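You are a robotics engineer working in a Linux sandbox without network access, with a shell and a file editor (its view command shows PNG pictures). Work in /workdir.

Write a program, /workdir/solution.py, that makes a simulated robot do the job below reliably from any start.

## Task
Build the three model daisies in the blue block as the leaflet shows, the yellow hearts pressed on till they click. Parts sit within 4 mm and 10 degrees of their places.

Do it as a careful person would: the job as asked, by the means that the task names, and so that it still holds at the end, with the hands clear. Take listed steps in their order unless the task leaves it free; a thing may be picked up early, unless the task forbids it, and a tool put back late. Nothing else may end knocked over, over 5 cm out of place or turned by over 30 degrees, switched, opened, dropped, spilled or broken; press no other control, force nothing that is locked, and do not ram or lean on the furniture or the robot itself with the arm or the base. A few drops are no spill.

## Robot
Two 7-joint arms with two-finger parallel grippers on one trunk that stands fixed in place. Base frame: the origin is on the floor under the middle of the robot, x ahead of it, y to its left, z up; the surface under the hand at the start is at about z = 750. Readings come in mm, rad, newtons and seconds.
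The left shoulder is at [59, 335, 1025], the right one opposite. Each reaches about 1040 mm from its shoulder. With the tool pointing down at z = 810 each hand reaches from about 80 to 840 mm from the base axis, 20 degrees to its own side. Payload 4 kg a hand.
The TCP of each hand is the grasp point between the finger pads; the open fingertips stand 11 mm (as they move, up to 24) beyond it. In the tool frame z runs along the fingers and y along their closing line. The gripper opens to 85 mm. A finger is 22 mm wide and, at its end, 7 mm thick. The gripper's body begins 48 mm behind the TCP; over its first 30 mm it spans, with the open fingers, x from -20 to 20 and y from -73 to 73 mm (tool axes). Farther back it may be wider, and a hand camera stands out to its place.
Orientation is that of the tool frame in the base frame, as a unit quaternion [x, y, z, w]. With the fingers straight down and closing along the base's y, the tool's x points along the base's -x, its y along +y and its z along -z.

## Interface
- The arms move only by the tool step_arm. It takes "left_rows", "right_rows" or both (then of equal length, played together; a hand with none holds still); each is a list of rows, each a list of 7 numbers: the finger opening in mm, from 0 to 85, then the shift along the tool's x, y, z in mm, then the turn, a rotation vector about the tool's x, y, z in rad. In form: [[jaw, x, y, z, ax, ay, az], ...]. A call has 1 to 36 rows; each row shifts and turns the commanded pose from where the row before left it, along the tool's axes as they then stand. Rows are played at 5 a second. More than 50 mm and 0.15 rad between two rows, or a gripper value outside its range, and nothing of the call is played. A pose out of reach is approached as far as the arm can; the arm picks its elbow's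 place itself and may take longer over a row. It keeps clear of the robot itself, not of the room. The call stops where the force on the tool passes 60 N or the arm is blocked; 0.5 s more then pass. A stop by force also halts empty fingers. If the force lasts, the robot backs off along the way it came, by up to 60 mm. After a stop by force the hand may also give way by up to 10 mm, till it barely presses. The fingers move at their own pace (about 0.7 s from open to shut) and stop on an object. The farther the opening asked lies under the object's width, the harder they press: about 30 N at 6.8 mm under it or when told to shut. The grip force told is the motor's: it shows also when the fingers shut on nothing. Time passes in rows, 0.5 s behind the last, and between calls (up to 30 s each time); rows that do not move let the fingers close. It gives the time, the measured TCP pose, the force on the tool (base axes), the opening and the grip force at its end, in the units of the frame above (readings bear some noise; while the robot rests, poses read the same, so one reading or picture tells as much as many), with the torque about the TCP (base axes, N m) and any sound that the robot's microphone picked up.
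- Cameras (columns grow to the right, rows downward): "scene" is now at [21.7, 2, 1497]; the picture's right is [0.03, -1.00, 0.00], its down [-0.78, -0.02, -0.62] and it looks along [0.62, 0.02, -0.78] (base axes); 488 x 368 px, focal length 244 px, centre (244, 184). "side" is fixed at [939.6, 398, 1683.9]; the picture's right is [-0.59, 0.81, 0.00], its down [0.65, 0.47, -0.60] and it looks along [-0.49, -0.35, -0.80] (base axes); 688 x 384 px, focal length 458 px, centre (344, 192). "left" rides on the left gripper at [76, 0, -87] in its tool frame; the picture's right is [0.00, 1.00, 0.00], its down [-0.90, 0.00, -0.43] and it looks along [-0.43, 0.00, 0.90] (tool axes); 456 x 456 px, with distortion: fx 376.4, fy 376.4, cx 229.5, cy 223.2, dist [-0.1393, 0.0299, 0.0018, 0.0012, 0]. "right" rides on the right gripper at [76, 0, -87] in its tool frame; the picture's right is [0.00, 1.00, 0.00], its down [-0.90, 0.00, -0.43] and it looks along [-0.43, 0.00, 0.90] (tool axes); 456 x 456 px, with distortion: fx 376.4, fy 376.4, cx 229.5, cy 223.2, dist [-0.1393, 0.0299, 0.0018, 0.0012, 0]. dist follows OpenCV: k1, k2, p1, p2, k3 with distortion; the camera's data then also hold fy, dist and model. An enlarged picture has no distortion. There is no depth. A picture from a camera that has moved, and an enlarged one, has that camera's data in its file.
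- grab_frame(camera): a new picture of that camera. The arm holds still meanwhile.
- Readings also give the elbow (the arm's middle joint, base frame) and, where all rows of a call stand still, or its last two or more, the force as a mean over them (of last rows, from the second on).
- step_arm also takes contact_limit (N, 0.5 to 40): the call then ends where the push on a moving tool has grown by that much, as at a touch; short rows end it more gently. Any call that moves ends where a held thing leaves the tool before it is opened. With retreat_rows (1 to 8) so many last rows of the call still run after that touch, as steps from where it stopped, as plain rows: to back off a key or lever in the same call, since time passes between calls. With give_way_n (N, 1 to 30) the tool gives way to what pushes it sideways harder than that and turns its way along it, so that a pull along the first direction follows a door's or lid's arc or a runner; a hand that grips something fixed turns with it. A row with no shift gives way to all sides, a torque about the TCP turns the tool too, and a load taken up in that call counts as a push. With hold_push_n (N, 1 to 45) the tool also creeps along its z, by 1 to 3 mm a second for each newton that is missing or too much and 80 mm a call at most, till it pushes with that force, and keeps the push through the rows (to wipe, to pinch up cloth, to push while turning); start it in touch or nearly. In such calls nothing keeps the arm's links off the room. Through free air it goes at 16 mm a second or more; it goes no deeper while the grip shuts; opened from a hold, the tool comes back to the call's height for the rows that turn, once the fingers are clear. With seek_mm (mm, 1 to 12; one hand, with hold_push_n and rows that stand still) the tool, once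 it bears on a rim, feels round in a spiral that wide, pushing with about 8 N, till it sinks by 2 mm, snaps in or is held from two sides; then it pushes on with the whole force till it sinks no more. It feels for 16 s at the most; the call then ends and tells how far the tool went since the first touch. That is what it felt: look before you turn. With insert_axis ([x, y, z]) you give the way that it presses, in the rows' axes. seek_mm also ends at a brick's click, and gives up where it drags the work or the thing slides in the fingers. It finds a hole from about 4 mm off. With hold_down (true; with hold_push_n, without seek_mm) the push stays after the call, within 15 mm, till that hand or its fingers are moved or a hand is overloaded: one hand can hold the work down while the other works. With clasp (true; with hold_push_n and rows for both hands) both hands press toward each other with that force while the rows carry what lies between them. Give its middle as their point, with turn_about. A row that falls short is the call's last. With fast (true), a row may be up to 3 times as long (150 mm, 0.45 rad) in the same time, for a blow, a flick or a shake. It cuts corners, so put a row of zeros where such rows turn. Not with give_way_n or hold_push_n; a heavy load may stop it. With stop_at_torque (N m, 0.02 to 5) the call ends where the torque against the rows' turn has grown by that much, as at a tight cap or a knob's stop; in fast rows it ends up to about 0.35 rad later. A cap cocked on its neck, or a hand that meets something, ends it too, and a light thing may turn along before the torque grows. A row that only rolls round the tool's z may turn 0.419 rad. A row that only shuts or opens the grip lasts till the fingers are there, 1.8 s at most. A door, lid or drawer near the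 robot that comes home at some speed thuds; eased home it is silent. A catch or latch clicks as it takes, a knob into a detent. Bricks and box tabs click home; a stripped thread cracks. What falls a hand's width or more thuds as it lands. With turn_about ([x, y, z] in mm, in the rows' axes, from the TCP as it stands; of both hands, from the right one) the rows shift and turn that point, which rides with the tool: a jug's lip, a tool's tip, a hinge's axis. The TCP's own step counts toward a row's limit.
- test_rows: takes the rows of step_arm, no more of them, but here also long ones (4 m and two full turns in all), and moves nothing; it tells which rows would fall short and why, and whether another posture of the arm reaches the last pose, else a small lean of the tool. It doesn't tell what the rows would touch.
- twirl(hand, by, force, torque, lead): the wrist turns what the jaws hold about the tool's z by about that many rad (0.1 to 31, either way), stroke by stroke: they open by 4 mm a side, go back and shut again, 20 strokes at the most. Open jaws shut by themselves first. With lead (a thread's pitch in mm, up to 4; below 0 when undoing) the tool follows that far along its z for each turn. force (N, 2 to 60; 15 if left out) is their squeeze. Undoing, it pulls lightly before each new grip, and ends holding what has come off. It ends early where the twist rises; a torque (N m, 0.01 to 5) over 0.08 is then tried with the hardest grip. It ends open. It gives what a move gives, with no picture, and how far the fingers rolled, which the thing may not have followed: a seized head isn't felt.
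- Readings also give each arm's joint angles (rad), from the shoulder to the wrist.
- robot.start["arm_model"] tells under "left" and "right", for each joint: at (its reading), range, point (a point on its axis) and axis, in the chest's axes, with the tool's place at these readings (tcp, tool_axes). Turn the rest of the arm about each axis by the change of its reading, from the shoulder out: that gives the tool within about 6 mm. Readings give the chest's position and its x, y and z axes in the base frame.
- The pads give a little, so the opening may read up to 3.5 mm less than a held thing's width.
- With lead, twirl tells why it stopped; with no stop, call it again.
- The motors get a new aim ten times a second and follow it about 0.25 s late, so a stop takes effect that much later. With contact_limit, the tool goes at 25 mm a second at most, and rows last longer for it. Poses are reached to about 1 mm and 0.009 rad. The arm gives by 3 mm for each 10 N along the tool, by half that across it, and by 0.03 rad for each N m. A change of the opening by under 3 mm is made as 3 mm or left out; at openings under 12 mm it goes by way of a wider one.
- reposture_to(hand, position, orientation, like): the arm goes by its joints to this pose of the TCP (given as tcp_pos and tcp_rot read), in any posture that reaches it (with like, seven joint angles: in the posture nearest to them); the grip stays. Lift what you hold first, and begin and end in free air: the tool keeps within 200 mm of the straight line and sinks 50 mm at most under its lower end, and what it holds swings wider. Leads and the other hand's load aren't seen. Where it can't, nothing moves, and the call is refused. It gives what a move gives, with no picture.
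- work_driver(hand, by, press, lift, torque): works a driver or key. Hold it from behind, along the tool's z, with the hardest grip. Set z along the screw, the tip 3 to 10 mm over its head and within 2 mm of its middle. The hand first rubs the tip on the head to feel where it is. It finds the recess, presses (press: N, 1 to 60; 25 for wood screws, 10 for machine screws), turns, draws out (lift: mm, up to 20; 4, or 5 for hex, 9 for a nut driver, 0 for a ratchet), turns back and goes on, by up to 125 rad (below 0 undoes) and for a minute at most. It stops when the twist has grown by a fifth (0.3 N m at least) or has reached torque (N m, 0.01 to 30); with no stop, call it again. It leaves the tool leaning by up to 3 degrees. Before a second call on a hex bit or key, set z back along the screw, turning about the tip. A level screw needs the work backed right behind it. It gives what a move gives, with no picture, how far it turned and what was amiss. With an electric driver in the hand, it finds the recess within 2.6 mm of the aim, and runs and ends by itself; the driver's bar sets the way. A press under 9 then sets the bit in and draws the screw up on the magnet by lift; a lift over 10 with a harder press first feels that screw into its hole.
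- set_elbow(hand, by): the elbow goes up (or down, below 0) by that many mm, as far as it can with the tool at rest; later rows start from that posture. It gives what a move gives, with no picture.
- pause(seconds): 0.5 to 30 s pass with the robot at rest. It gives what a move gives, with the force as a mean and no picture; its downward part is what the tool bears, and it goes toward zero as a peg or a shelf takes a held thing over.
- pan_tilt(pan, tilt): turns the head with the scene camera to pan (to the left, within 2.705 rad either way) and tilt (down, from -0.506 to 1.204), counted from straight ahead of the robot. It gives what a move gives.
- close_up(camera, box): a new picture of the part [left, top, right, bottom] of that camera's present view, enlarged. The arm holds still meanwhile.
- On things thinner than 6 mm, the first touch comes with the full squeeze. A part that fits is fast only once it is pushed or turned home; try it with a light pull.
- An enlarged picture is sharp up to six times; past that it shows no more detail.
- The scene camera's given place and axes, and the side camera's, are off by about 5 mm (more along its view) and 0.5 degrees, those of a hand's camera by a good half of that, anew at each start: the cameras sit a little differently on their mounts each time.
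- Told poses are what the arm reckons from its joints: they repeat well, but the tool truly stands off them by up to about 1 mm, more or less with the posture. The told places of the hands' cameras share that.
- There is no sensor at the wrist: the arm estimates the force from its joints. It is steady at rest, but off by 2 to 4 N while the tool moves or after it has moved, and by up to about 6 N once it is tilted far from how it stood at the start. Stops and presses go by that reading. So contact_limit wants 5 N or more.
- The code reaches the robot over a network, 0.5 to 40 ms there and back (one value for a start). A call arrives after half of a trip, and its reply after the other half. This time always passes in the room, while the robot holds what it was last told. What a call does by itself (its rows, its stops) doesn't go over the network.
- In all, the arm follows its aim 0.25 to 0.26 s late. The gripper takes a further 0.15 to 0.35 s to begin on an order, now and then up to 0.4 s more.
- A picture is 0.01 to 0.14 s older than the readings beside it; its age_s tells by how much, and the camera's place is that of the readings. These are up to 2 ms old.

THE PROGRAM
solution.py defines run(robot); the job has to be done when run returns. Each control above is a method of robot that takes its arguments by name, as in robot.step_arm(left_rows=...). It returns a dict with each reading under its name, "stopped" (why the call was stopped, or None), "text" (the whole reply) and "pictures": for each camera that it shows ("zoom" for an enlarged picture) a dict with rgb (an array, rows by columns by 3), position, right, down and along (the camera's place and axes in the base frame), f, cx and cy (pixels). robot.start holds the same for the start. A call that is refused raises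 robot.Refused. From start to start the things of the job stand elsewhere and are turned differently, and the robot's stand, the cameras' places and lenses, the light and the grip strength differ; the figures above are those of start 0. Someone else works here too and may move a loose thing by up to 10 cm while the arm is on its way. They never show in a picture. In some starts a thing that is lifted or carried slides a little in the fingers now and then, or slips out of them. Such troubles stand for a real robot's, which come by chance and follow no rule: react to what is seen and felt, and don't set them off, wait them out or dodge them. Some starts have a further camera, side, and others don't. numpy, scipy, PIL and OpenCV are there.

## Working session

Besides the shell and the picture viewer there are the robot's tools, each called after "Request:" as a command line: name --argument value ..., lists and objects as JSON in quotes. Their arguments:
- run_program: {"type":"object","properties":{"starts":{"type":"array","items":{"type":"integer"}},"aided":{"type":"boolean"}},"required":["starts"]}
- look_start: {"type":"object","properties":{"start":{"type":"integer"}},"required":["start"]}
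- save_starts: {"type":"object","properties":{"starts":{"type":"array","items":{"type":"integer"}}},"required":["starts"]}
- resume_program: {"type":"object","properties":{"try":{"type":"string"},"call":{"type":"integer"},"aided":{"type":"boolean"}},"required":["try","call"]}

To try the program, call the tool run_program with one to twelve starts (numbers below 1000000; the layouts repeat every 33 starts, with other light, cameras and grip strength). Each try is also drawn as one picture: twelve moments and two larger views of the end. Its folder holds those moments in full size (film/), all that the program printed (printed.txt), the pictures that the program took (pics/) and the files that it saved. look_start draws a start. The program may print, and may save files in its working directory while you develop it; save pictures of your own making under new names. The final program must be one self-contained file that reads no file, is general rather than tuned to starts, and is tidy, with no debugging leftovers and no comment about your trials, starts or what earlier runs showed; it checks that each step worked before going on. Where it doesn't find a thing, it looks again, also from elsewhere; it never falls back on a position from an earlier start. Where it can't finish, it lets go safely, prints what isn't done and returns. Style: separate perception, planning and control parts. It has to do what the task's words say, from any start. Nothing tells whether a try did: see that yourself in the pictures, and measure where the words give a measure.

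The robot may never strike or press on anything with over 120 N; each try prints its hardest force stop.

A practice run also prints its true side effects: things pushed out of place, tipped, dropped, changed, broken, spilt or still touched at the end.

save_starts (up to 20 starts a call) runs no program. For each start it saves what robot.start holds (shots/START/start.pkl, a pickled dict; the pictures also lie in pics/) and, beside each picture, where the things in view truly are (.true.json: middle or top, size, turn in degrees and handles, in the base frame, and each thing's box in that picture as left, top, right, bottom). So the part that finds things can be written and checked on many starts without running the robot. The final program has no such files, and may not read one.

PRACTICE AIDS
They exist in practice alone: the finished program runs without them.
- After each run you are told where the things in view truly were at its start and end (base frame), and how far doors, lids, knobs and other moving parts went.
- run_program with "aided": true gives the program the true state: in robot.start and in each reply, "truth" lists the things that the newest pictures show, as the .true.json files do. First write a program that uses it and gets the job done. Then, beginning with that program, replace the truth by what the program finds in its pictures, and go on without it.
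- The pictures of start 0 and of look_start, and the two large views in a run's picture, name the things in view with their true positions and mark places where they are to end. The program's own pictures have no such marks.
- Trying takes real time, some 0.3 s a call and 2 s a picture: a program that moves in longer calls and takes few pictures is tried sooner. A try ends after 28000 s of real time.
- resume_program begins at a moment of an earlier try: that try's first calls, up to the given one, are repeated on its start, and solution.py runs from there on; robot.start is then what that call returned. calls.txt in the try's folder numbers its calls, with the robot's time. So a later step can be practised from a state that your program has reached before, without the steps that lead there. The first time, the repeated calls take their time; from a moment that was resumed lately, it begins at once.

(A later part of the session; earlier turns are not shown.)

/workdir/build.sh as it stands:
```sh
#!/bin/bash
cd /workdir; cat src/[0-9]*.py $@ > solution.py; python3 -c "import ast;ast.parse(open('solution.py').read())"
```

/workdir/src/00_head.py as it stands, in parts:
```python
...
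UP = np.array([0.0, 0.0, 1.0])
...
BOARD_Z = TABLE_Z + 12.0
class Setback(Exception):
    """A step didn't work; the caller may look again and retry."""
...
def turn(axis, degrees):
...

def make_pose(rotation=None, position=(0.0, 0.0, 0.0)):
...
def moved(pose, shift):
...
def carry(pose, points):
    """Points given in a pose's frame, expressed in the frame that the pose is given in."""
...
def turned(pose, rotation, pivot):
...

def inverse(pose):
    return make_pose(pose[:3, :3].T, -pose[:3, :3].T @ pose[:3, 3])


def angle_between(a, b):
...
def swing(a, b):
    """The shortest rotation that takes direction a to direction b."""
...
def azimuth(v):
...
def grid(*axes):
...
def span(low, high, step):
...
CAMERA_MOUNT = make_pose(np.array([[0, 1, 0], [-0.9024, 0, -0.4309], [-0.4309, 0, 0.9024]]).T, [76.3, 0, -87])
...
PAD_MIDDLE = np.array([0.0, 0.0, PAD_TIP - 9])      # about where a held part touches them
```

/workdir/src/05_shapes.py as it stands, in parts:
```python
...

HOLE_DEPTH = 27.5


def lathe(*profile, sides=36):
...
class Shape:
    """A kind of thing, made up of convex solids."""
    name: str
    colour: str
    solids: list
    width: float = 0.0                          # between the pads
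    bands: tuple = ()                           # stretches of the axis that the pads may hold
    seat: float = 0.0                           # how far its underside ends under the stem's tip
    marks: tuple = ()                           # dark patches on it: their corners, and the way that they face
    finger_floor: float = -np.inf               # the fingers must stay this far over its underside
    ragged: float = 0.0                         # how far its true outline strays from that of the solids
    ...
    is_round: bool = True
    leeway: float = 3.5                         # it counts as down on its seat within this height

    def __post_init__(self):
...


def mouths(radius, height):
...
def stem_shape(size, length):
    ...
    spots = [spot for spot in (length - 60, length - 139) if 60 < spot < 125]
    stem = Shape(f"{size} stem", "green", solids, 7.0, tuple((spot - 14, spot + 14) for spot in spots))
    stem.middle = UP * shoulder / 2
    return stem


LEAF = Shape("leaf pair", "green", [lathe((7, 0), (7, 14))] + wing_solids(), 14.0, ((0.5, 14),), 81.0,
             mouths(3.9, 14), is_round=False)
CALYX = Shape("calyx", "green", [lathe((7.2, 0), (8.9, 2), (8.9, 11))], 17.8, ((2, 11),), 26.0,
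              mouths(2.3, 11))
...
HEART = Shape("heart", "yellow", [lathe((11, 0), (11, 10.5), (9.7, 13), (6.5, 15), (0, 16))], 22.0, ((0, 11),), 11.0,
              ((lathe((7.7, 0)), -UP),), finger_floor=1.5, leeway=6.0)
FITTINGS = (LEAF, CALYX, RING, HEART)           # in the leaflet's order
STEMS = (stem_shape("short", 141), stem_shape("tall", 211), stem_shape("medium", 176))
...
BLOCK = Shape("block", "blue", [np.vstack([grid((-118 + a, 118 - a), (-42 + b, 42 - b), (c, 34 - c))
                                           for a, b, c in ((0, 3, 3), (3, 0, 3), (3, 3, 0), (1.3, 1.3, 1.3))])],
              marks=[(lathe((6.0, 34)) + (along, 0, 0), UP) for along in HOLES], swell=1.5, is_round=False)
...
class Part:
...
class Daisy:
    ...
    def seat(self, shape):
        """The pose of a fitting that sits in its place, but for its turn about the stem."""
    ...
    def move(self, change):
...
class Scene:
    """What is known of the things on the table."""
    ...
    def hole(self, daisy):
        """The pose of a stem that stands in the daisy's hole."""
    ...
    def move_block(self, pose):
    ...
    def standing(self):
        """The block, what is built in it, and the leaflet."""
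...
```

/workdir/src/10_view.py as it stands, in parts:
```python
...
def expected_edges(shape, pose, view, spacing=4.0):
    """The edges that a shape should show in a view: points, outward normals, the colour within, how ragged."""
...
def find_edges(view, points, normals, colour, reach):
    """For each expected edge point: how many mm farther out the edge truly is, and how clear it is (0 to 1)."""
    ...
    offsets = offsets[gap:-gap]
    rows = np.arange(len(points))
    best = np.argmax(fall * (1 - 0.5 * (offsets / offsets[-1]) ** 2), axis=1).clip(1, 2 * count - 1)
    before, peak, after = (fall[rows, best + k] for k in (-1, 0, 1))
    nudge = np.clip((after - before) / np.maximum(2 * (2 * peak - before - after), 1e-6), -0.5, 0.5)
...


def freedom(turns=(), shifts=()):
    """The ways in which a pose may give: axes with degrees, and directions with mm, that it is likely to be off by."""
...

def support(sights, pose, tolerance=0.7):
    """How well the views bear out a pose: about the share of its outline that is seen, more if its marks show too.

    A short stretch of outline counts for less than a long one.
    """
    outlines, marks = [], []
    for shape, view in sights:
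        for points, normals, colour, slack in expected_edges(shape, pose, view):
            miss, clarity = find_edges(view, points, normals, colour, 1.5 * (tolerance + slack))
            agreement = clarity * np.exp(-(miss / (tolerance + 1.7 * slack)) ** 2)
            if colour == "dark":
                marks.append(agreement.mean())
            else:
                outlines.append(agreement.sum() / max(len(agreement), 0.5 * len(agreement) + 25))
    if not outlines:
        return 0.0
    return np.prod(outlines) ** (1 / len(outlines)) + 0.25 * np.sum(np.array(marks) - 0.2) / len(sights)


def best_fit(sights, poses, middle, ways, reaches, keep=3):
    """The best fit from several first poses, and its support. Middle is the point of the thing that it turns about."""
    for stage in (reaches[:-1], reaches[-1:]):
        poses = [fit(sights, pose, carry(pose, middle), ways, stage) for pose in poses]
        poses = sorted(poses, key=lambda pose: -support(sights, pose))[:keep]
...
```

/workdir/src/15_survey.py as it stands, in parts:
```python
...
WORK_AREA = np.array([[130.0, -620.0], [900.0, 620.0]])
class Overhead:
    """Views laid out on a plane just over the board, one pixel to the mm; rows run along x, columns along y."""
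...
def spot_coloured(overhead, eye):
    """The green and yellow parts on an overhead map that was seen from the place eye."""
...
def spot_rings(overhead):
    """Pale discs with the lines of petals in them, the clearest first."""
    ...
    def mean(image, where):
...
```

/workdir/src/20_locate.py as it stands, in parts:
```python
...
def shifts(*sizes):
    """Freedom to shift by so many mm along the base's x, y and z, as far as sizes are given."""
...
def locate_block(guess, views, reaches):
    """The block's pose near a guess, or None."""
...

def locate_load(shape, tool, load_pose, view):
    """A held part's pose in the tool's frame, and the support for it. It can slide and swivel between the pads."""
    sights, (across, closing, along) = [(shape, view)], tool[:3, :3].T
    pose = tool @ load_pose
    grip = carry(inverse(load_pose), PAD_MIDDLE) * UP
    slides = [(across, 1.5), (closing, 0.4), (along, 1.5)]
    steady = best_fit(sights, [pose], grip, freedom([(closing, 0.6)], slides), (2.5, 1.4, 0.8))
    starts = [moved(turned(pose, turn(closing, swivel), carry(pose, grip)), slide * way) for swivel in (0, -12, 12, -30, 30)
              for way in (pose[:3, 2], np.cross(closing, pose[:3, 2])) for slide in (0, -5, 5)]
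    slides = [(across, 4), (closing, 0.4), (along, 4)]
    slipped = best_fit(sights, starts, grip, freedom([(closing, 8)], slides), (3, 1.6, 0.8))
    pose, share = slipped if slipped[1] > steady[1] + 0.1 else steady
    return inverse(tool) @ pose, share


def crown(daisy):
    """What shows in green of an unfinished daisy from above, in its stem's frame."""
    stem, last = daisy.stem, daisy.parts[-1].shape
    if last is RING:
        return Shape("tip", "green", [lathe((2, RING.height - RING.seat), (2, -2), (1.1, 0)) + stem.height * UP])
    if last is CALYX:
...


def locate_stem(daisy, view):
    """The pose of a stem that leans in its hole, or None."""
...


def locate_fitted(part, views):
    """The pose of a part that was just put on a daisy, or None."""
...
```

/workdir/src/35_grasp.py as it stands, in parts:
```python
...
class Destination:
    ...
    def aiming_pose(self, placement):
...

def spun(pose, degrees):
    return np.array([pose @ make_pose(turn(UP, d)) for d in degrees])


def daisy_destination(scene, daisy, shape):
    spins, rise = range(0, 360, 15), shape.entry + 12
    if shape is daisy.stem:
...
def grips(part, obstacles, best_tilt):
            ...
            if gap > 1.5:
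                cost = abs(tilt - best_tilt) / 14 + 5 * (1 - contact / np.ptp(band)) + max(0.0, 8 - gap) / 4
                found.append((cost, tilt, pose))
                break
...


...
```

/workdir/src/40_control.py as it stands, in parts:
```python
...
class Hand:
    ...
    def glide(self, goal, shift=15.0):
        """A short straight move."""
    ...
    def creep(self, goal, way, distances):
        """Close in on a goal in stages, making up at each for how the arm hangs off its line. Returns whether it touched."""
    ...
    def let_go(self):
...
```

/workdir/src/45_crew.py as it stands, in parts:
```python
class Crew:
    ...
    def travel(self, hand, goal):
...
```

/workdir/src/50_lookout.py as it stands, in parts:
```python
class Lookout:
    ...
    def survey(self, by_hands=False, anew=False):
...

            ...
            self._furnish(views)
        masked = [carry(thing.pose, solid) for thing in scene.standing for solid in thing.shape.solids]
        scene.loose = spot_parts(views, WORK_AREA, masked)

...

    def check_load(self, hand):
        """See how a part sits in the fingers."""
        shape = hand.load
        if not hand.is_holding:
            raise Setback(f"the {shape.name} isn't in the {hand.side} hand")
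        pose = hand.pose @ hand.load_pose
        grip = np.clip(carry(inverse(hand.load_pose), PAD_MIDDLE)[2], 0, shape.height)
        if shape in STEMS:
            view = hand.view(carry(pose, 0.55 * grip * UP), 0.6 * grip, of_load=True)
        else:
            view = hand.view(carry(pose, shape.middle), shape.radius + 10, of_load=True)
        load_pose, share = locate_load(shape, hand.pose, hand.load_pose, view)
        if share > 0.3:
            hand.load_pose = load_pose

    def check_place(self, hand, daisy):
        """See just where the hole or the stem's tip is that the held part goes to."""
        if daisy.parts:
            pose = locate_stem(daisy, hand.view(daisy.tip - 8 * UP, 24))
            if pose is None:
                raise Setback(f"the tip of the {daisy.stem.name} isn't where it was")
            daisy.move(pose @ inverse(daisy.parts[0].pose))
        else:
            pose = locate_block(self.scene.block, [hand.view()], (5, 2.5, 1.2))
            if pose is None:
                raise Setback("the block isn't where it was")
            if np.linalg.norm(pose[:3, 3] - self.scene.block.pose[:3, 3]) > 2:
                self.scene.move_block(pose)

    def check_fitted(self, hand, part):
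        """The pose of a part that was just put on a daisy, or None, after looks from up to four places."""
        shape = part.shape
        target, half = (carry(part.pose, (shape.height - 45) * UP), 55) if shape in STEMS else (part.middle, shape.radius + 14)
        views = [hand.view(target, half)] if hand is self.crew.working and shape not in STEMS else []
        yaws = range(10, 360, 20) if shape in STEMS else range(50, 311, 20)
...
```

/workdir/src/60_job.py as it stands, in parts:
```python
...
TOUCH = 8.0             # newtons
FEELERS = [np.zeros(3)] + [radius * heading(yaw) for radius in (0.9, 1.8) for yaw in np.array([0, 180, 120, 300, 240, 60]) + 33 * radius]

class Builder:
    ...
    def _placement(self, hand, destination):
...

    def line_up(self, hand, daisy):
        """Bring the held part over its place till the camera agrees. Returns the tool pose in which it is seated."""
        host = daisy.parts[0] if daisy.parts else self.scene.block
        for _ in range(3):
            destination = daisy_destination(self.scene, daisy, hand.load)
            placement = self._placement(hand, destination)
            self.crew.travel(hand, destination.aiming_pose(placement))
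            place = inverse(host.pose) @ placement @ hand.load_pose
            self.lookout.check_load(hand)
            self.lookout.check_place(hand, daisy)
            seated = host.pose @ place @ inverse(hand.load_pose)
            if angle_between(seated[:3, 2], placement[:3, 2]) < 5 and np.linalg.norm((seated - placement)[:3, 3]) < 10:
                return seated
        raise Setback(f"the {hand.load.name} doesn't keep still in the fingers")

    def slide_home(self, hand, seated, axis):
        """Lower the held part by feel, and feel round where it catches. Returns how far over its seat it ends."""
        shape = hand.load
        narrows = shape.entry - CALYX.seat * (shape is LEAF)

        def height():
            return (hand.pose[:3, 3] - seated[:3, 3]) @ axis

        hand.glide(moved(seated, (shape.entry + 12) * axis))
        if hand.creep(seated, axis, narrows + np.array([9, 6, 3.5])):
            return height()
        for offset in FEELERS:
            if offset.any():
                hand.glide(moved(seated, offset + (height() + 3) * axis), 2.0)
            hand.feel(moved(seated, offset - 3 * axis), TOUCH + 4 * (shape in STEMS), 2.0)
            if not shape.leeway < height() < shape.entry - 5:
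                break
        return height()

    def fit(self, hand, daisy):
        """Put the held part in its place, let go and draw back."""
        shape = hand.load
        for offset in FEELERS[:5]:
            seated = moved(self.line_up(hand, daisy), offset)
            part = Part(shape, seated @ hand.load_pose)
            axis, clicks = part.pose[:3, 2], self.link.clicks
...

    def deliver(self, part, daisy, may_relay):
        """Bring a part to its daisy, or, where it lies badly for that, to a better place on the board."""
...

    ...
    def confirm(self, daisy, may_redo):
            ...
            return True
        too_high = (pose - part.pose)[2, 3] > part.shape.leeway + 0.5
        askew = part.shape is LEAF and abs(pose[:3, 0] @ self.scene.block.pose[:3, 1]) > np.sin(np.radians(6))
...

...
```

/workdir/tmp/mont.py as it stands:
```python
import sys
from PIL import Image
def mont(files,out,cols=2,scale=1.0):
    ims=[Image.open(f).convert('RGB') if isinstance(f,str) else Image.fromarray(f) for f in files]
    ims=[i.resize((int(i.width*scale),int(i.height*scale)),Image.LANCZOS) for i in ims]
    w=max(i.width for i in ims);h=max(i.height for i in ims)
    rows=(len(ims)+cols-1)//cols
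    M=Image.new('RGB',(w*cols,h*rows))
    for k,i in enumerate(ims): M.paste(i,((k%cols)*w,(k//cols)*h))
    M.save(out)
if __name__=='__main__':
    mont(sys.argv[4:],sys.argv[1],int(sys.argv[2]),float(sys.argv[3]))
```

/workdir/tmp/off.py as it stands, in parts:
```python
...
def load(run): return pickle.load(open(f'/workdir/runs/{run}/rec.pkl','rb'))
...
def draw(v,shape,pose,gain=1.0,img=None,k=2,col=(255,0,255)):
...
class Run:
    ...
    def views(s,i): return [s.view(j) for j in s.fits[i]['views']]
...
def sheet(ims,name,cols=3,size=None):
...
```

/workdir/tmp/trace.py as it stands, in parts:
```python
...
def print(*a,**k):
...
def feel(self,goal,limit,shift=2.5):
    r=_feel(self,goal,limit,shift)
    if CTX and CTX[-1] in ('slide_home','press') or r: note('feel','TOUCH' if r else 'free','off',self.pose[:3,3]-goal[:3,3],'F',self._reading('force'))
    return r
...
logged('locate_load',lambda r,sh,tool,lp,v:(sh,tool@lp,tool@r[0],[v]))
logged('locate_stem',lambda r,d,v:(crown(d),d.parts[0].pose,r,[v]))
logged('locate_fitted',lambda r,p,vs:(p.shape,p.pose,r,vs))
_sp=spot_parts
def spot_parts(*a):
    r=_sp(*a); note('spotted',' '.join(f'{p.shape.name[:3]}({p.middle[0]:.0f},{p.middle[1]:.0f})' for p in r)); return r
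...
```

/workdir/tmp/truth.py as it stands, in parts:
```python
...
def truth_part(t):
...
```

```bash
cd /workdir && python3 - <<'EOF'
def sub(p,a,b,new):
    s=open(p).read(); i=s.index(a); j=s.index(b,i) if b else len(s); open(p,'w').write(s[:i]+new+s[j:])
def rep(p,a,b):
    s=open(p).read(); assert a in s,(p,a); open(p,'w').write(s.replace(a,b))
open('tmp/ed.py','w').write('''def sub(p,a,b,new):
    p='/workdir/src/'+p+'.py'; s=open(p).read(); i=s.index(a); j=s.index(b,i) if b else len(s); open(p,'w').write(s[:i]+new+s[j:])
def rep(p,a,b):
    p='/workdir/src/'+p+'.py'; s=open(p).read(); assert a in s,(p,a); open(p,'w').write(s.replace(a,b))
''')
exec(open('tmp/ed.py').read())
sub('10_view','def support','def best_fit','''def support(sights, pose, tolerance=0.7):
    """How well the views bear out a pose: about the share of its outline that is seen, more if its marks show too.

    The ends of a long thing count as much as its sides, and a short stretch of outline for less than a long one.
    """
    outlines, marks = [], []
    for shape, view in sights:
        for points, normals, colour, slack in expected_edges(shape, pose, view):
            miss, clarity = find_edges(view, points, normals, colour, 1.5 * (tolerance + slack))
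            miss = miss - np.clip(np.median(miss), -shape.swell, shape.swell)
            agreement = clarity * np.exp(-(miss / (tolerance + 1.7 * slack)) ** 2)
            if colour == "dark":
                marks.append(agreement.mean())
            else:
                seen = np.linalg.det(normals.T @ (agreement[:, None] * normals) + 0.5 * np.eye(2))
                expected = np.linalg.det(normals.T @ normals + 1.5 * np.eye(2))
                outlines.append(np.sqrt(seen / expected) * min(1.0, len(miss) / (0.5 * len(miss) + 25)))
    if not outlines:
        return 0.0
    return np.prod(outlines) ** (1 / len(outlines)) + 0.25 * np.sum(np.array(marks) - 0.2) / len(sights)


''')
sub('20_locate','def locate_load','def crown','''def locate_load(shape, tool, load_pose, view):
    """A held part's pose in the tool's frame, and the support for it. It can slide, swivel and roll between the pads."""
    sights, (across, closing, along) = [(shape, view)], tool[:3, :3].T
    pose = tool @ load_pose
    grip = carry(inverse(load_pose), PAD_MIDDLE) * UP
    turns = [(across, 0.5), (along, 0.5)] + ([] if shape.is_round else [(pose[:3, 2], 5)])
    starts = spun(pose, (0,) if shape.is_round else (0, -6, 6))
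    ways = freedom(turns + [(closing, 0.6)], [(across, 1.5), (closing, 0.6), (along, 1.5)])
    steady = best_fit(sights, starts, grip, ways, (2.5, 1.4, 0.8))
    if steady[1] > 0.7:
        return inverse(tool) @ steady[0], steady[1]
    starts = [moved(turned(pose, turn(closing, swivel), carry(pose, grip)), slide * way) for swivel in (0, -8, 8, -18, 18, -32, 32)
              for way in (pose[:3, 2], np.cross(closing, pose[:3, 2])) for slide in (0, -5, 5)]
    ways = freedom(turns + [(closing, 5)], [(across, 3), (closing, 0.6), (along, 3)])
    slipped = best_fit(sights, starts, grip, ways, (3, 1.6, 0.8))
    pose, share = slipped if slipped[1] > steady[1] + 0.15 else steady
    return inverse(tool) @ pose, share


''')
sub('20_locate','def locate_stem','def locate_fitted','''def locate_stem(daisy, hole, view):
    """The pose of a stem that leans any way in its hole, or None."""
    rotation, height = daisy.parts[0].pose[:3, :3], daisy.stem.height
    offsets = grid(*[span(-LEAN * height, LEAN * height, 3.5)] * 2)
    starts = [make_pose(swing(rotation[:, 2], (*offset, height)) @ rotation, hole[:3, 3]) for offset in offsets]
    ways = freedom([(axis, 1.5) for axis in np.eye(3)[:2]], shifts(1.5, 1.5))
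    pose, share = best_fit([(crown(daisy), view)], starts, np.zeros(3), ways, (2.2, 1.2, 0.7))
    return pose if share > 0.35 else None


''')
rep('05_shapes','HOLE_DEPTH = 27.5\n','HOLE_DEPTH = 27.5\nLEAN = 0.042            # a stem has play in its hole and leans by up to this slope\n')
rep('35_grasp','''def spun(pose, degrees):
    return np.array([pose @ make_pose(turn(UP, d)) for d in degrees])


''','')
rep('00_head','def inverse(pose):','''def spun(pose, degrees):
    """A pose turned about its own z by each of some angles."""
    return np.array([pose @ make_pose(turn(UP, d)) for d in degrees])


def inverse(pose):''')
EOF
python3 tmp/t_load.py 012_start0 012_start16 | grep -v '^$' | awk '{$1=$1};1' | head -52
```

```text
t0 3 short pick true [ 9.3 -0.5 21.5] err [1.6 0.6 0.1] tilt 90.1/90 s 0.83
t0 4 short line true [ 9.3 -0.3 21.9] err [-0.3 0.4 2.5] tilt 3.4/0 s 0.83
t0 6 short line true [ 9.9 -0.3 22. ] err [-0.9 0.4 2.4] tilt 3.4/0 s 0.77
t0 8 short line true [ 9.7 0. 22.4] err [-0.7 0.1 2. ] tilt 3.8/1 s 0.79
t0 17 short pick true [-2.5 -0.8 32.5] err [ 0.8 0.7 -0.1] tilt 93.0/92 s 0.83
t0 18 short line true [-2.7 0.3 32.7] err [ 1.1 -0.4 -0.7] tilt 0.7/1 s 0.88
t0 23 medium pick true [23.1 0.1 31.8] err [ 1.1 -0. -0.7] tilt 90.5/90 s 0.82
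t0 24 medium line true [22.6 -0.5 32. ] err [ 1.6 0.6 -0.9] tilt 0.9/0 s 0.73
t0 26 medium line true [23.1 -0.4 31.1] err [ 1.5 0.6 -0.8] tilt 1.4/1 s 0.75
t0 28 medium line true [22.4 -0. 31.6] err [ 2.3 0.2 -1.7] tilt 1.5/1 s 0.71
t0 39 medium pick true [18.1 -1.4 46.5] err [ 0.8 1.1 -1.2] tilt 88.7/88 s 0.68
t0 40 medium line true [17.6 -0.8 46.2] err [ 1.4 0.6 -1.3] tilt 4.0/5 s 0.82
t0 45 tall s pick true [-27.8 0. -3.3] err [ 1.3 -0. -0.4] tilt 90.1/90 s 0.92
t0 46 tall s line true [-28.6 0.1 -3.3] err [ 2.1 -0.1 -0.3] tilt 1.4/1 s 0.88
t0 48 tall s line true [-28.2 -0. -2.7] err [ 1.9 -0. -0.8] tilt 1.6/2 s 0.86
t0 50 tall s line true [-28.9 -0.3 -3.2] err [ 2.6 0.3 -0.2] tilt 1.4/2 s 0.90
t0 67 leaf p pick true [-8.1 0.5 19.1] err [ 1.4 -0.4 -0.5] tilt 0.4/0 s 0.68
t0 68 leaf p line true [-7.5 0.2 19.3] err [ 1.1 -0.1 -1. ] tilt 1.9/2 s 0.75
t0 73 leaf p pick true [-7.9 -0. 20.3] err [ 1.2 0.1 -1.3] tilt 0.1/0 s 0.60
t0 74 leaf p line true [-8.2 -0.3 20. ] err [ 1.6 0.4 -0.8] tilt 2.4/2 s 0.61
t0 76 leaf p line true [-8. 0.2 19.3] err [1.2 0. 0.2] tilt 23.1/24 s 0.62
t0 78 leaf p set_ true [-7.2 0.5 19.3] err [ 0.8 -0.5 -1.1] tilt 2.2/2 s 0.74
t0 81 leaf p pick true [-8.1 0.5 19.4] err [ 1.1 -0.3 -0.6] tilt 0.2/0 s 0.71
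t0 82 leaf p line true [-8.4 0. 18.8] err [ 1.3 0.1 -0.4] tilt 5.7/6 s 0.66
16 3 short pick true [ 9.4 -0.3 23. ] err [ 1.3 0.3 -1.5] tilt 90.2/90 s 0.84
16 4 short line true [ 9. 0.4 22.6] err [ 1.8 -0.3 -1.5] tilt 1.0/1 s 0.75
16 6 short line true [ 9.6 -0.1 22.9] err [ 1.2 0.2 -1.9] tilt 1.4/1 s 0.68
16 8 short line true [ 9.6 0.6 22.4] err [ 1.2 -0.6 -1.5] tilt 1.4/1 s 0.75
16 17 short pick true [ 3.2 -0.3 26. ] err [-2.7 0. 6.3] tilt 100.7/92 s 0.85
16 18 short line true [ 2.7 -0.3 25.3] err [-2.3 0. 6.7] tilt 8.3/1 s 0.72
16 20 short set_ true [ 2.3 -0.3 26.3] err [-1.8 0.1 5.9] tilt 86.8/79 s 0.86
16 23 short pick true [ 2.9 -0.3 26.9] err [ 1. 0.6 -1.6] tilt 92.6/92 s 0.79
16 24 short line true [ 3.3 -0.1 26.2] err [ 0.8 0.2 -1.8] tilt 12.2/12 s 0.71
16 26 short line true [ 3.1 -0.7 26. ] err [ 0.9 0.5 -2. ] tilt 12.5/14 s 0.71
16 28 short set_ true [ 3.1 0.3 26.8] err [ 1.6 -0.3 -3.9] tilt 83.2/84 s 0.80
16 31 short pick true [ 3.2 -0.2 27.5] err [-1. 0. 3.7] tilt 98.0/93 s 0.86
16 32 short set_ true [ 3.5 -0.6 27.5] err [-1.3 0.5 3.5] tilt 90.7/85 s 0.75
16 35 short pick true [ 1.4 0.3 31.8] err [ 0.6 -0.3 -1.2] tilt 92.7/92 s 0.75
16 36 short line true [ 1. 0.4 30.8] err [ 0.9 -0.4 -0.6] tilt 1.1/1 s 0.81
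16 38 short line true [ 1.1 1. 30.7] err [ 1.3 -0.7 -1.2] tilt 1.8/2 s 0.81
16 40 short line true [ 0.7 1.2 30.6] err [ 2.6 -1. -2.3] tilt 2.4/3 s 0.69
16 53 medium pick true [25.7 -0. 29.7] err [ 0.4 0.2 -0.8] tilt 89.8/90 s 0.81
16 54 medium line true [25.3 0.2 29.6] err [ 0.5 -0.2 -0.7] tilt 4.9/5 s 0.48
16 56 medium line true [26. 0.8 29.6] err [-0.3 -0.8 -0.2] tilt 4.9/6 s 0.45
16 58 medium line true [25.9 0.8 28.3] err [-0.2 -0.8 1.7] tilt 4.9/7 s 0.72
16 164 leaf p pick true [-9.5 0.3 24.9] err [ 0. -0.3 -0.8] tilt 0.2/0 s 0.50
16 165 leaf p line true [-10.6 -0.2 25.1] err [ 1.4 0.3 -1. ] tilt 0.2/0 s 0.61
16 172 leaf p pick true [-6.9 -0.1 18.4] err [ 1.2 0.2 -0.5] tilt 0.4/0 s 0.70
16 173 leaf p set_ true [-7. 0.4 18.1] err [ 2. -0.3 -1.1] tilt 0.6/1 s 0.74
16 176 leaf p pick true [-6.9 -0.1 20.8] err [ 0.2 0.1 -1.2] tilt 0.2/0 s 0.50
16 177 leaf p line true [-8. 0.5 20.2] err [ 1.6 -0.4 -0.6] tilt 3.4/3 s 0.57
16 184 leaf p pick true [-8.9 0.8 21.9] err [ 1.4 -0.9 -1.4] tilt 0.3/0 s 0.66
```

```bash
cd /workdir && cat > tmp/d1.py <<'EOF'
exec(open('/workdir/tmp/off.py').read())
ims=[]
for run,i0,i in (('012_start16',17,17),('012_start0',3,4),('012_start16',31,31),('012_start16',53,54)):
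    R=Run(run); f=R.fits[i]; v=R.views(i)[0]; sh=R.shape(i); tool=R.rec[f['views'][0]]['tool']
    f0=R.fits[i0]; lp=inverse(R.rec[f0['views'][0]]['tool'])@f0['before']
    across,closing,along=tool[:3,:3].T
    pose=tool@lp; grip=carry(inverse(lp),PAD_MIDDLE)*UP
    ways=freedom([(closing,.6),(across,.5),(along,.5)],[(across,1.5),(closing,.6),(along,1.5)])
    p,s=best_fit([(sh,v)],[pose],grip,ways,(2.5,1.4,.8))
    print(i,'%.2f'%s,carry(inverse(pose),p[:3,3]))
    for P,N,c,_ in expected_edges(sh,p,v):
        m,cl=find_edges(v,P,N,c,1.05); z=carry(inverse(p),P)[:,2]
        for side in (1,-1):
            print(' '.join('%5.2f/%.1f'%(m[k].mean(),cl[k].mean()) for a in range(-2,100,10) for k in [(z>=a)&(z<a+10)&(side*N[:,0]>.5)] if k.any()))
    ims.append(draw(v,sh,p,1.2,k=2)[:760,300:620])
sheet(ims,'show',4)
EOF
python3 tmp/d1.py
```

```text
17 0.67 [-2.43 -1.25 -1.25]
-0.24/0.7 -0.25/0.6 -0.23/0.7 -0.23/0.2 -0.21/0.7 -0.25/0.7 -0.35/0.1
-0.25/0.7 -0.24/0.5 -0.23/0.4 -0.22/0.6 -0.21/0.9 -0.30/0.6 -0.29/0.7
4 0.63 [-2.48  0.39 -1.39]
-0.14/0.8 -0.23/0.5 -0.24/0.5 -0.23/0.6 -0.24/0.5 -0.24/0.7 -0.23/0.6
-0.12/0.8 -0.23/0.6 -0.18/0.7 -0.26/0.6 -0.23/0.8 -0.26/0.6 -0.18/0.9 -0.24/0.0
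31 0.66 [-2.11 -0.76 -2.55]
-0.25/0.8 -0.24/0.3 -0.23/0.5 -0.23/0.5 -0.23/0.7 -0.26/0.6 -0.34/0.5
-0.24/0.5 -0.24/0.5 -0.23/0.6 -0.22/0.8 -0.22/0.7 -0.30/0.6 -0.34/0.9
54 0.56 [ 0.08 -0.01 -0.12]
 0.06/0.8 -0.18/1.0 -0.34/0.6  0.18/0.4 -0.16/0.9 -0.32/0.7 -0.34/0.8 -0.35/0.4 -0.27/0.8 -0.20/1.0
-0.05/0.8 -0.24/0.6 -0.48/0.9  0.06/1.0 -0.24/0.4 -0.41/0.5 -0.43/0.5 -0.46/0.9 -0.32/0.7 -0.29/0.8
```

View /workdir/tmp/show.png

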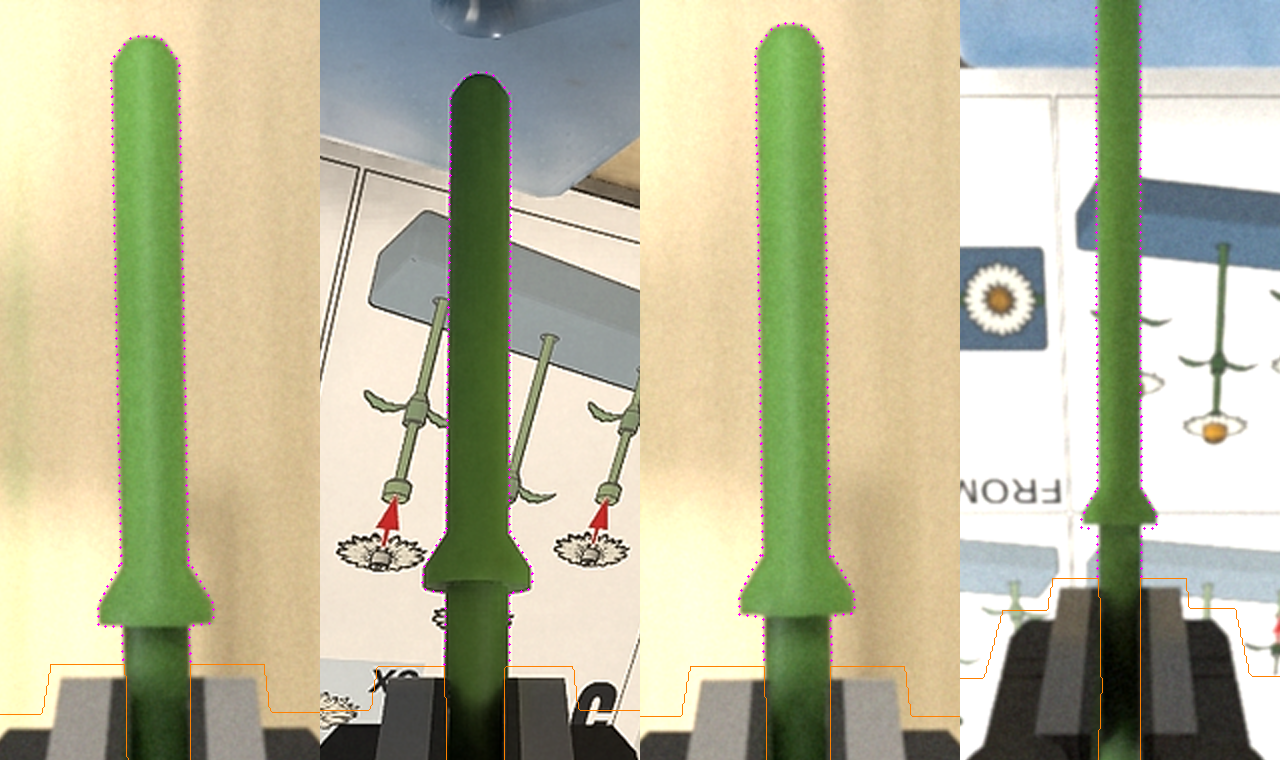

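```bash
cd /workdir && python3 - <<'EOF'
exec(open('tmp/ed.py').read())
rep('10_view','''    rows = np.arange(len(points))
    best = np.argmax(fall * (1 - 0.5 * (offsets / offsets[-1]) ** 2), axis=1).clip(1, 2 * count - 1)
''','''    peaks = fall[:, 1:-1] * (fall[:, 1:-1] >= np.maximum(fall[:, :-2], fall[:, 2:]))
    rows, best = np.arange(len(points)), 1 + np.argmax(peaks * (1 - 0.5 * (offsets[1:-1] / offsets[-1]) ** 2), axis=1)
''')
EOF
python3 tmp/t_load.py 012_start0 012_start16 | grep -v '^$' | awk '{$1=$1};1' | awk 'NR<=52 && NR%2==0 || /(^16 (17|31|54)|^t0 4) /'
cat > tmp/t_blk.py <<'EOF'
exec(open('/workdir/tmp/off.py').read())
for run in sys.argv[1:]:
    R=Run(run); last=None
    for i,f in enumerate(R.fits):
        if f['name']!='locate_block' or i>70: continue
        r=R.rec[f['views'][0]]; t=[truth_part(t) for t in r['truth'] if 'block' in t['name']]
        if not t: continue
        t=t[0]
        if last is not None and np.linalg.norm(r['tool'][:3,3]-last)<15: continue
        last=r['tool'][:3,3]; vs=R.views(i)
        for off in ((0,0,0),(3,2,0)):
            g=Part(BLOCK,moved(t.pose,off)); ways=freedom([(UP,3)],shifts(6,6))
            p,s=best_fit([(BLOCK,v) for v in vs],[g.pose],BLOCK.middle,ways,(5,2.5,1.2))
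            print(run[-2:],i,len(vs),'err',(p-t.pose)[:2,3].round(1),'yaw %.1f'%(azimuth(p[:3,0])-azimuth(t.pose[:3,0])),'s %.2f'%s,end=' | ')
        print()
EOF
python3 tmp/t_blk.py 012_start0 012_start16
```

```text
t0 4 short line true [ 9.3 -0.3 21.9] err [ 1.6 0.5 -1.1] tilt 0.6/0 s 0.92
t0 8 short line true [ 9.7 0. 22.4] err [ 1.1 0.1 -1.7] tilt 1.3/1 s 0.91
t0 18 short line true [-2.7 0.3 32.7] err [ 1.1 -0.4 -0.8] tilt 0.8/1 s 0.94
t0 24 medium line true [22.6 -0.5 32. ] err [ 1.5 0.6 -1.2] tilt 1.0/0 s 0.89
t0 28 medium line true [22.4 -0. 31.6] err [ 2.2 0.2 -1.7] tilt 1.6/1 s 0.90
t0 40 medium line true [17.6 -0.8 46.2] err [ 1.4 0.5 -1.4] tilt 4.0/5 s 0.91
t0 46 tall s line true [-28.6 0.1 -3.3] err [ 2.1 -0.1 -0.3] tilt 1.4/1 s 0.93
t0 50 tall s line true [-28.9 -0.3 -3.2] err [ 2.6 0.3 -0.2] tilt 1.4/2 s 0.92
t0 68 leaf p line true [-7.5 0.2 19.3] err [ 1.4 -0.1 -1.3] tilt 1.8/2 s 0.91
t0 74 leaf p line true [-8.2 -0.3 20. ] err [ 2. 0.4 -1.4] tilt 2.3/2 s 0.89
t0 78 leaf p set_ true [-7.2 0.5 19.3] err [ 1.3 -0.4 -1.7] tilt 2.6/2 s 1.05
t0 82 leaf p line true [-8.4 0. 18.8] err [ 1.5 0.1 -0.7] tilt 5.8/6 s 0.90
16 4 short line true [ 9. 0.4 22.6] err [ 1.8 -0.3 -1.6] tilt 1.0/1 s 0.93
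16 8 short line true [ 9.6 0.6 22.4] err [ 1.2 -0.5 -1.5] tilt 1.4/1 s 0.95
16 17 short pick true [ 3.2 -0.3 26. ] err [ 0.5 0.2 -1.2] tilt 92.9/92 s 0.96
16 18 short line true [ 2.7 -0.3 25.3] err [ 1. 0.2 -0.5] tilt 0.9/1 s 0.93
16 23 short pick true [ 2.9 -0.3 26.9] err [ 1. 0.6 -1.7] tilt 92.6/92 s 0.96
16 26 short line true [ 3.1 -0.7 26. ] err [ 1.2 0.6 -2.6] tilt 12.6/14 s 0.84
16 31 short pick true [ 3.2 -0.2 27.5] err [ 1.3 0.2 -1.9] tilt 92.7/93 s 0.96
16 35 short pick true [ 1.4 0.3 31.8] err [ 0.6 -0.3 -1.2] tilt 92.7/92 s 0.95
16 38 short line true [ 1.1 1. 30.7] err [ 1.3 -0.7 -1.2] tilt 1.9/2 s 0.94
16 53 medium pick true [25.7 -0. 29.7] err [ 0.6 0.1 -0.6] tilt 89.8/90 s 0.92
16 54 medium line true [25.3 0.2 29.6] err [ 0.6 -0.2 -0.7] tilt 4.9/5 s 0.81
16 56 medium line true [26. 0.8 29.6] err [-0.1 -0.7 -0.3] tilt 4.9/6 s 0.81
16 164 leaf p pick true [-9.5 0.3 24.9] err [ 0.5 -0.3 -1.4] tilt 0.2/0 s 0.83
16 172 leaf p pick true [-6.9 -0.1 18.4] err [ 1.6 0.2 -1. ] tilt 0.3/0 s 1.02
16 176 leaf p pick true [-6.9 -0.1 20.8] err [ 0.7 0.2 -1.9] tilt 0.1/0 s 0.82
16 184 leaf p pick true [-8.9 0.8 21.9] err [ 1.7 -0.9 -1.7] tilt 0.4/0 s 0.94
t0 0 2 err [-1.1  0.3] yaw -0.2 s 0.40 | t0 0 2 err [-1.1  0.3] yaw -0.2 s 0.40 | 
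t0 5 1 err [-2.7 -0.1] yaw -0.3 s 0.83 | t0 5 1 err [-2.7 -0.1] yaw -0.3 s 0.83 | 
t0 19 1 err [-0.9 -0.8] yaw -0.1 s 0.87 | t0 19 1 err [-0.9 -0.8] yaw -0.1 s 0.87 | 
t0 25 1 err [-2.4  1.4] yaw -0.2 s 1.12 | t0 25 1 err [-2.3  1.4] yaw -0.2 s 1.11 | 
t0 41 1 err [-2.   0.4] yaw 0.4 s 1.11 | t0 41 1 err [-2.   0.4] yaw 0.4 s 1.11 | 
t0 47 1 err [-2.9  1. ] yaw -0.9 s 0.81 | t0 47 1 err [-3.  1.] yaw -0.9 s 0.81 | 
16 0 2 err [0.2 1.8] yaw 0.3 s 0.50 | 16 0 2 err [0.2 1.8] yaw 0.3 s 0.48 | 
16 5 1 err [-3.3 -1.1] yaw -0.1 s 0.70 | 16 5 1 err [-3.3 -1.1] yaw -0.1 s 0.70 | 
16 19 1 err [0.4 1.5] yaw -0.2 s 0.90 | 16 19 1 err [0.4 1.5] yaw -0.2 s 0.90 | 
16 37 1 err [-1.1 -0.6] yaw 0.2 s 1.10 | 16 37 1 err [-1.1 -0.6] yaw 0.2 s 1.10 | 
16 47 1 err [-0.6 -1.8] yaw -0.2 s 0.95 | 16 47 1 err [-0.6 -1.8] yaw -0.2 s 0.95 | 
16 55 1 err [-2.9  0.2] yaw -0.2 s 0.92 | 16 55 1 err [-2.9  0.2] yaw -0.2 s 0.92 | 
16 69 1 err [-1.8 -0.8] yaw -0.1 s 0.85 | 16 69 1 err [-1.8 -0.8] yaw -0.1 s 0.88 | 
```

```bash
cd /workdir && python3 - <<'EOF'
exec(open('tmp/ed.py').read())
sub('60_job','    def line_up','    def deliver','''    def line_up(self, hand, daisy):
        """Bring the held part over its place till the camera agrees. Returns the tool pose in which it is seated."""
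        host = daisy.parts[0] if daisy.parts else self.scene.block
        for _ in range(3):
            destination = daisy_destination(self.scene, daisy, hand.load)
            placement = self._placement(hand, destination)
            self.crew.travel(hand, destination.aiming_pose(placement))
            place = inverse(host.pose) @ placement @ hand.load_pose
            if not self.lookout.check_load(hand):
                break
            seated = self.lookout.check_place(hand, daisy) @ place @ inverse(hand.load_pose)
            if angle_between(seated[:3, 2], placement[:3, 2]) < 6 and np.linalg.norm((seated - placement)[:3, 3]) < 12:
                return seated
        raise Setback(f"the {hand.load.name} has shifted in the fingers")

    def slide_home(self, hand, seated, axis):
        """Lower the held part by feel, and feel round where it catches. Returns whether it came to bear on its seat."""
        shape = hand.load
        narrows = shape.entry - CALYX.seat * (shape is LEAF)

        def height():
            return (hand.pose[:3, 3] - seated[:3, 3]) @ axis

        hand.glide(moved(seated, (shape.entry + 12) * axis))
        if hand.creep(seated, axis, narrows + np.array([9, 6, 3.5])):
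            return False
        for offset in FEELERS:
            if offset.any():
                hand.glide(moved(seated, offset + (height() + 3) * axis), 2.0)
            if not hand.feel(moved(seated, offset - 10 * axis), TOUCH, 2.0):
                return False
            if not shape.leeway < height() < shape.entry - 5:
                break
        return abs(height()) < shape.leeway

    def fit(self, hand, daisy):
        """Put the held part in its place, let go and draw back. Where it misses, aim a little to each side."""
        shape = hand.load
        for aside in AIMS:
            seated = self.line_up(hand, daisy)
            seated = moved(seated, shape.catch * turn(UP, azimuth(seated[:3, 0])) @ aside)
            part = Part(shape, seated @ hand.load_pose)
            axis, clicks = part.pose[:3, 2], self.link.clicks
            try:
                if self.slide_home(hand, seated, axis):
                    hand.let_go()
                    daisy.parts.append(part)
                    daisy.has_clicked = shape is HEART and self.link.clicks > clicks
                    return
            finally:
                if shape in STEMS and hand.load is None:
                    hand.glide(moved(hand.aim, -45 * hand.aim[:3, 2]))
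                else:
                    hand.glide(moved(seated, (shape.entry + 12) * axis))
        raise Setback(f"the {shape.name} doesn't go on")

''')
rep('60_job','FEELERS = [np.zeros(3)]','AIMS = np.array([(0, 0, 0), (0, 0, 0), (1, 0, 0), (-1, 0, 0), (0, 1, 0), (0, -1, 0)])\nFEELERS = [np.zeros(3)]')
rep('60_job','> part.shape.leeway + 0.5','> 4 + 3 * (part.shape is HEART)')
rep('05_shapes','    leeway: float = 3.5                         # it counts as down on its seat within this height\n','''    leeway: float = 6.0                         # it may be let go within this height of its seat
    catch: float = 1.2                          # it finds its way onto its place from this far aside
''')
rep('05_shapes',', leeway=6.0)',', catch=2.0)')
rep('05_shapes','mouths(3.9, 14), is_round=False)','mouths(3.9, 14), is_round=False, catch=2.5)')
rep('05_shapes','for spot in spots))\n','for spot in spots),\n                 leeway=13.0, catch=3.5)\n')
sub('50_lookout','    def check_load','    def check_fitted','''    def check_load(self, hand):
        """See how a part sits in the fingers. Returns whether that could be made out."""
        shape = hand.load
        if not hand.is_holding:
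            raise Setback(f"the {shape.name} isn't in the {hand.side} hand")
        pose = hand.pose @ hand.load_pose
        grip = np.clip(carry(inverse(hand.load_pose), PAD_MIDDLE)[2], 0, shape.height)
        if shape in STEMS:
            view = hand.view(carry(pose, 0.5 * grip * UP), 0.6 * grip, of_load=True)
        else:
            view = hand.view(carry(pose, shape.middle), shape.radius + 10, of_load=True)
        load_pose, share = locate_load(shape, hand.pose, hand.load_pose, view)
        if share > 0.35:
            hand.load_pose = load_pose
        return share > 0.35

    def check_place(self, hand, daisy):
        """The pose of the block or the stem that the held part goes to, as that hand's camera sees it."""
        scene = self.scene
        if daisy.parts:
            hole = scene.hole(daisy)
            pose = locate_stem(daisy, hole, hand.view(carry(hole, (daisy.stem.height - 10) * UP), 26))
            if pose is None:
                raise Setback(f"the tip of the {daisy.stem.name} isn't where it was")
            daisy.move(pose @ inverse(daisy.parts[0].pose))
        else:
            pose = locate_block(scene.block, [hand.view()], (5, 2.5, 1.2))
            if pose is None:
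                raise Setback("the block isn't where it was")
            if np.linalg.norm((pose - scene.block.pose)[:3, 3]) > 5:
                scene.move_block(pose)
        return pose

''')
rep('50_lookout','''        masked = [carry(thing.pose, solid) for thing in scene.standing for solid in thing.shape.solids]
        scene.loose = spot_parts(views, WORK_AREA, masked)''','''        masked = [carry(thing.pose, solid) for thing in scene.standing[1:] for solid in thing.shape.solids]
        scene.loose = spot_parts(views, masked, scene.block)''')
sub('15_survey','def spot_parts',None,'''def spot_parts(views, masked, block):
    """The loose parts, roughly placed. Those that show in front of the block's top lie on it."""
    overhead, eye = Overhead(views, WORK_AREA, masked), np.mean([view.camera[:3, 3] for view in views], axis=0)
    parts = spot_coloured(overhead, eye) + spot_rings(overhead)
    for part in parts:
        rise = (eye - part.middle) * (BLOCK.height + BOARD_Z - part.lowest) / (eye - part.middle)[2]
        if np.all(np.abs(carry(inverse(block.pose), part.middle + rise)[:2]) < BLOCK.bounds[1][:2]):
            part.pose = moved(part.pose, rise)
    return parts


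''')
rep('35_grasp','''                cost = abs(tilt - best_tilt) / 14 + 5 * (1 - contact / np.ptp(band)) + max(0.0, 8 - gap) / 4
''','''                foot = carry(inverse(pose @ CAMERA_MOUNT), part.pose[:3, 3])
                cost = (abs(tilt - best_tilt) / 14 + 5 * (1 - contact / np.ptp(band)) + max(0.0, 8 - gap) / 4
                        + 2.5 * (abs(foot[1]) > 0.54 * foot[2]))
''')
s=open('tmp/trace.py').read()
s=s.replace("lambda r,d,v:(crown(d)","lambda r,d,h,v:(crown(d)").replace("if CTX and CTX[-1] in ('slide_home','press') or r:","if CTX and CTX[-1] in ('slide_home','press') and shift<3 or r:")
open('tmp/trace.py','w').write(s)
EOF
cat > tmp/t_stem.py <<'EOF'
exec(open('/workdir/tmp/off.py').read())
R=Run('012_start0'); ims=[]
for i in (69,75,77,83):
    f=R.fits[i]; r=R.rec[f['views'][0]]; v=R.views(i)[0]
    blk=[truth_part(t) for t in r['truth'] if 'block' in t['name']][0]
    sc=Scene(); sc.block=blk; d=sc.daisies[0 if i==69 else 2]; d.parts=[Part(d.stem,f['before'])]
    t0=time.time(); p=locate_stem(d,sc.hole(d),v); print(time.time()-t0)
    t=[t for t in r['truth'] if d.stem.name.split()[0] in t['name']][0]
    if p is not None: print(carry(p,d.stem.height/2*UP)-t['centre'],support([(d.stem,v)],p),angle_between(p[:3,2],UP)); ims.append(draw(v,d.stem,p,k=1))
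sheet(ims,'show',4)
EOF
python3 tmp/t_stem.py; grep -n "standing" src/*.py
```

```text
0.11743688583374023
[-0.95 -0.7  -0.05] 0.9485783119716024 2.2128255748448113
0.15083742141723633
[ 0.72  0.09 -0.58] 0.9502555343953554 2.38170536897648
0.1537179946899414
[ 0.82  0.82 -0.58] 0.9584628875210279 2.5019247688927195
0.15893149375915527
[ 0.61  0.97 -0.58] 0.9429235775443993 2.514084235250751
src/05_shapes.py:195:    def standing(self):
src/05_shapes.py:201:        return np.vstack([t.balls for t in self.standing + self.loose if t not in without] + list(self.fixtures.values()))
src/50_lookout.py:75:        masked = [carry(thing.pose, solid) for thing in scene.standing[1:] for solid in thing.shape.solids]
```

```bash
cd /workdir && ./build.sh tmp/trace.py && cat > tmp/tr.sh <<'EOF'
#!/bin/bash
# tr.sh RUN [from] [to]: compact trace
sed 's/  */ /g; s/\[ /[/g; s/ \]/]/g; s/locate_//; s/ttilt /t/' /workdir/runs/$1/trace.txt | grep -v "spotted\|mount\|calibrate\|_inspect\|-> True" | awk -v a=${2:-0} -v b=${3:-99999} '$1>=a && $1<=b' | cut -c1-130
EOF
chmod +x tmp/tr.sh
```

```text
(no output)
```

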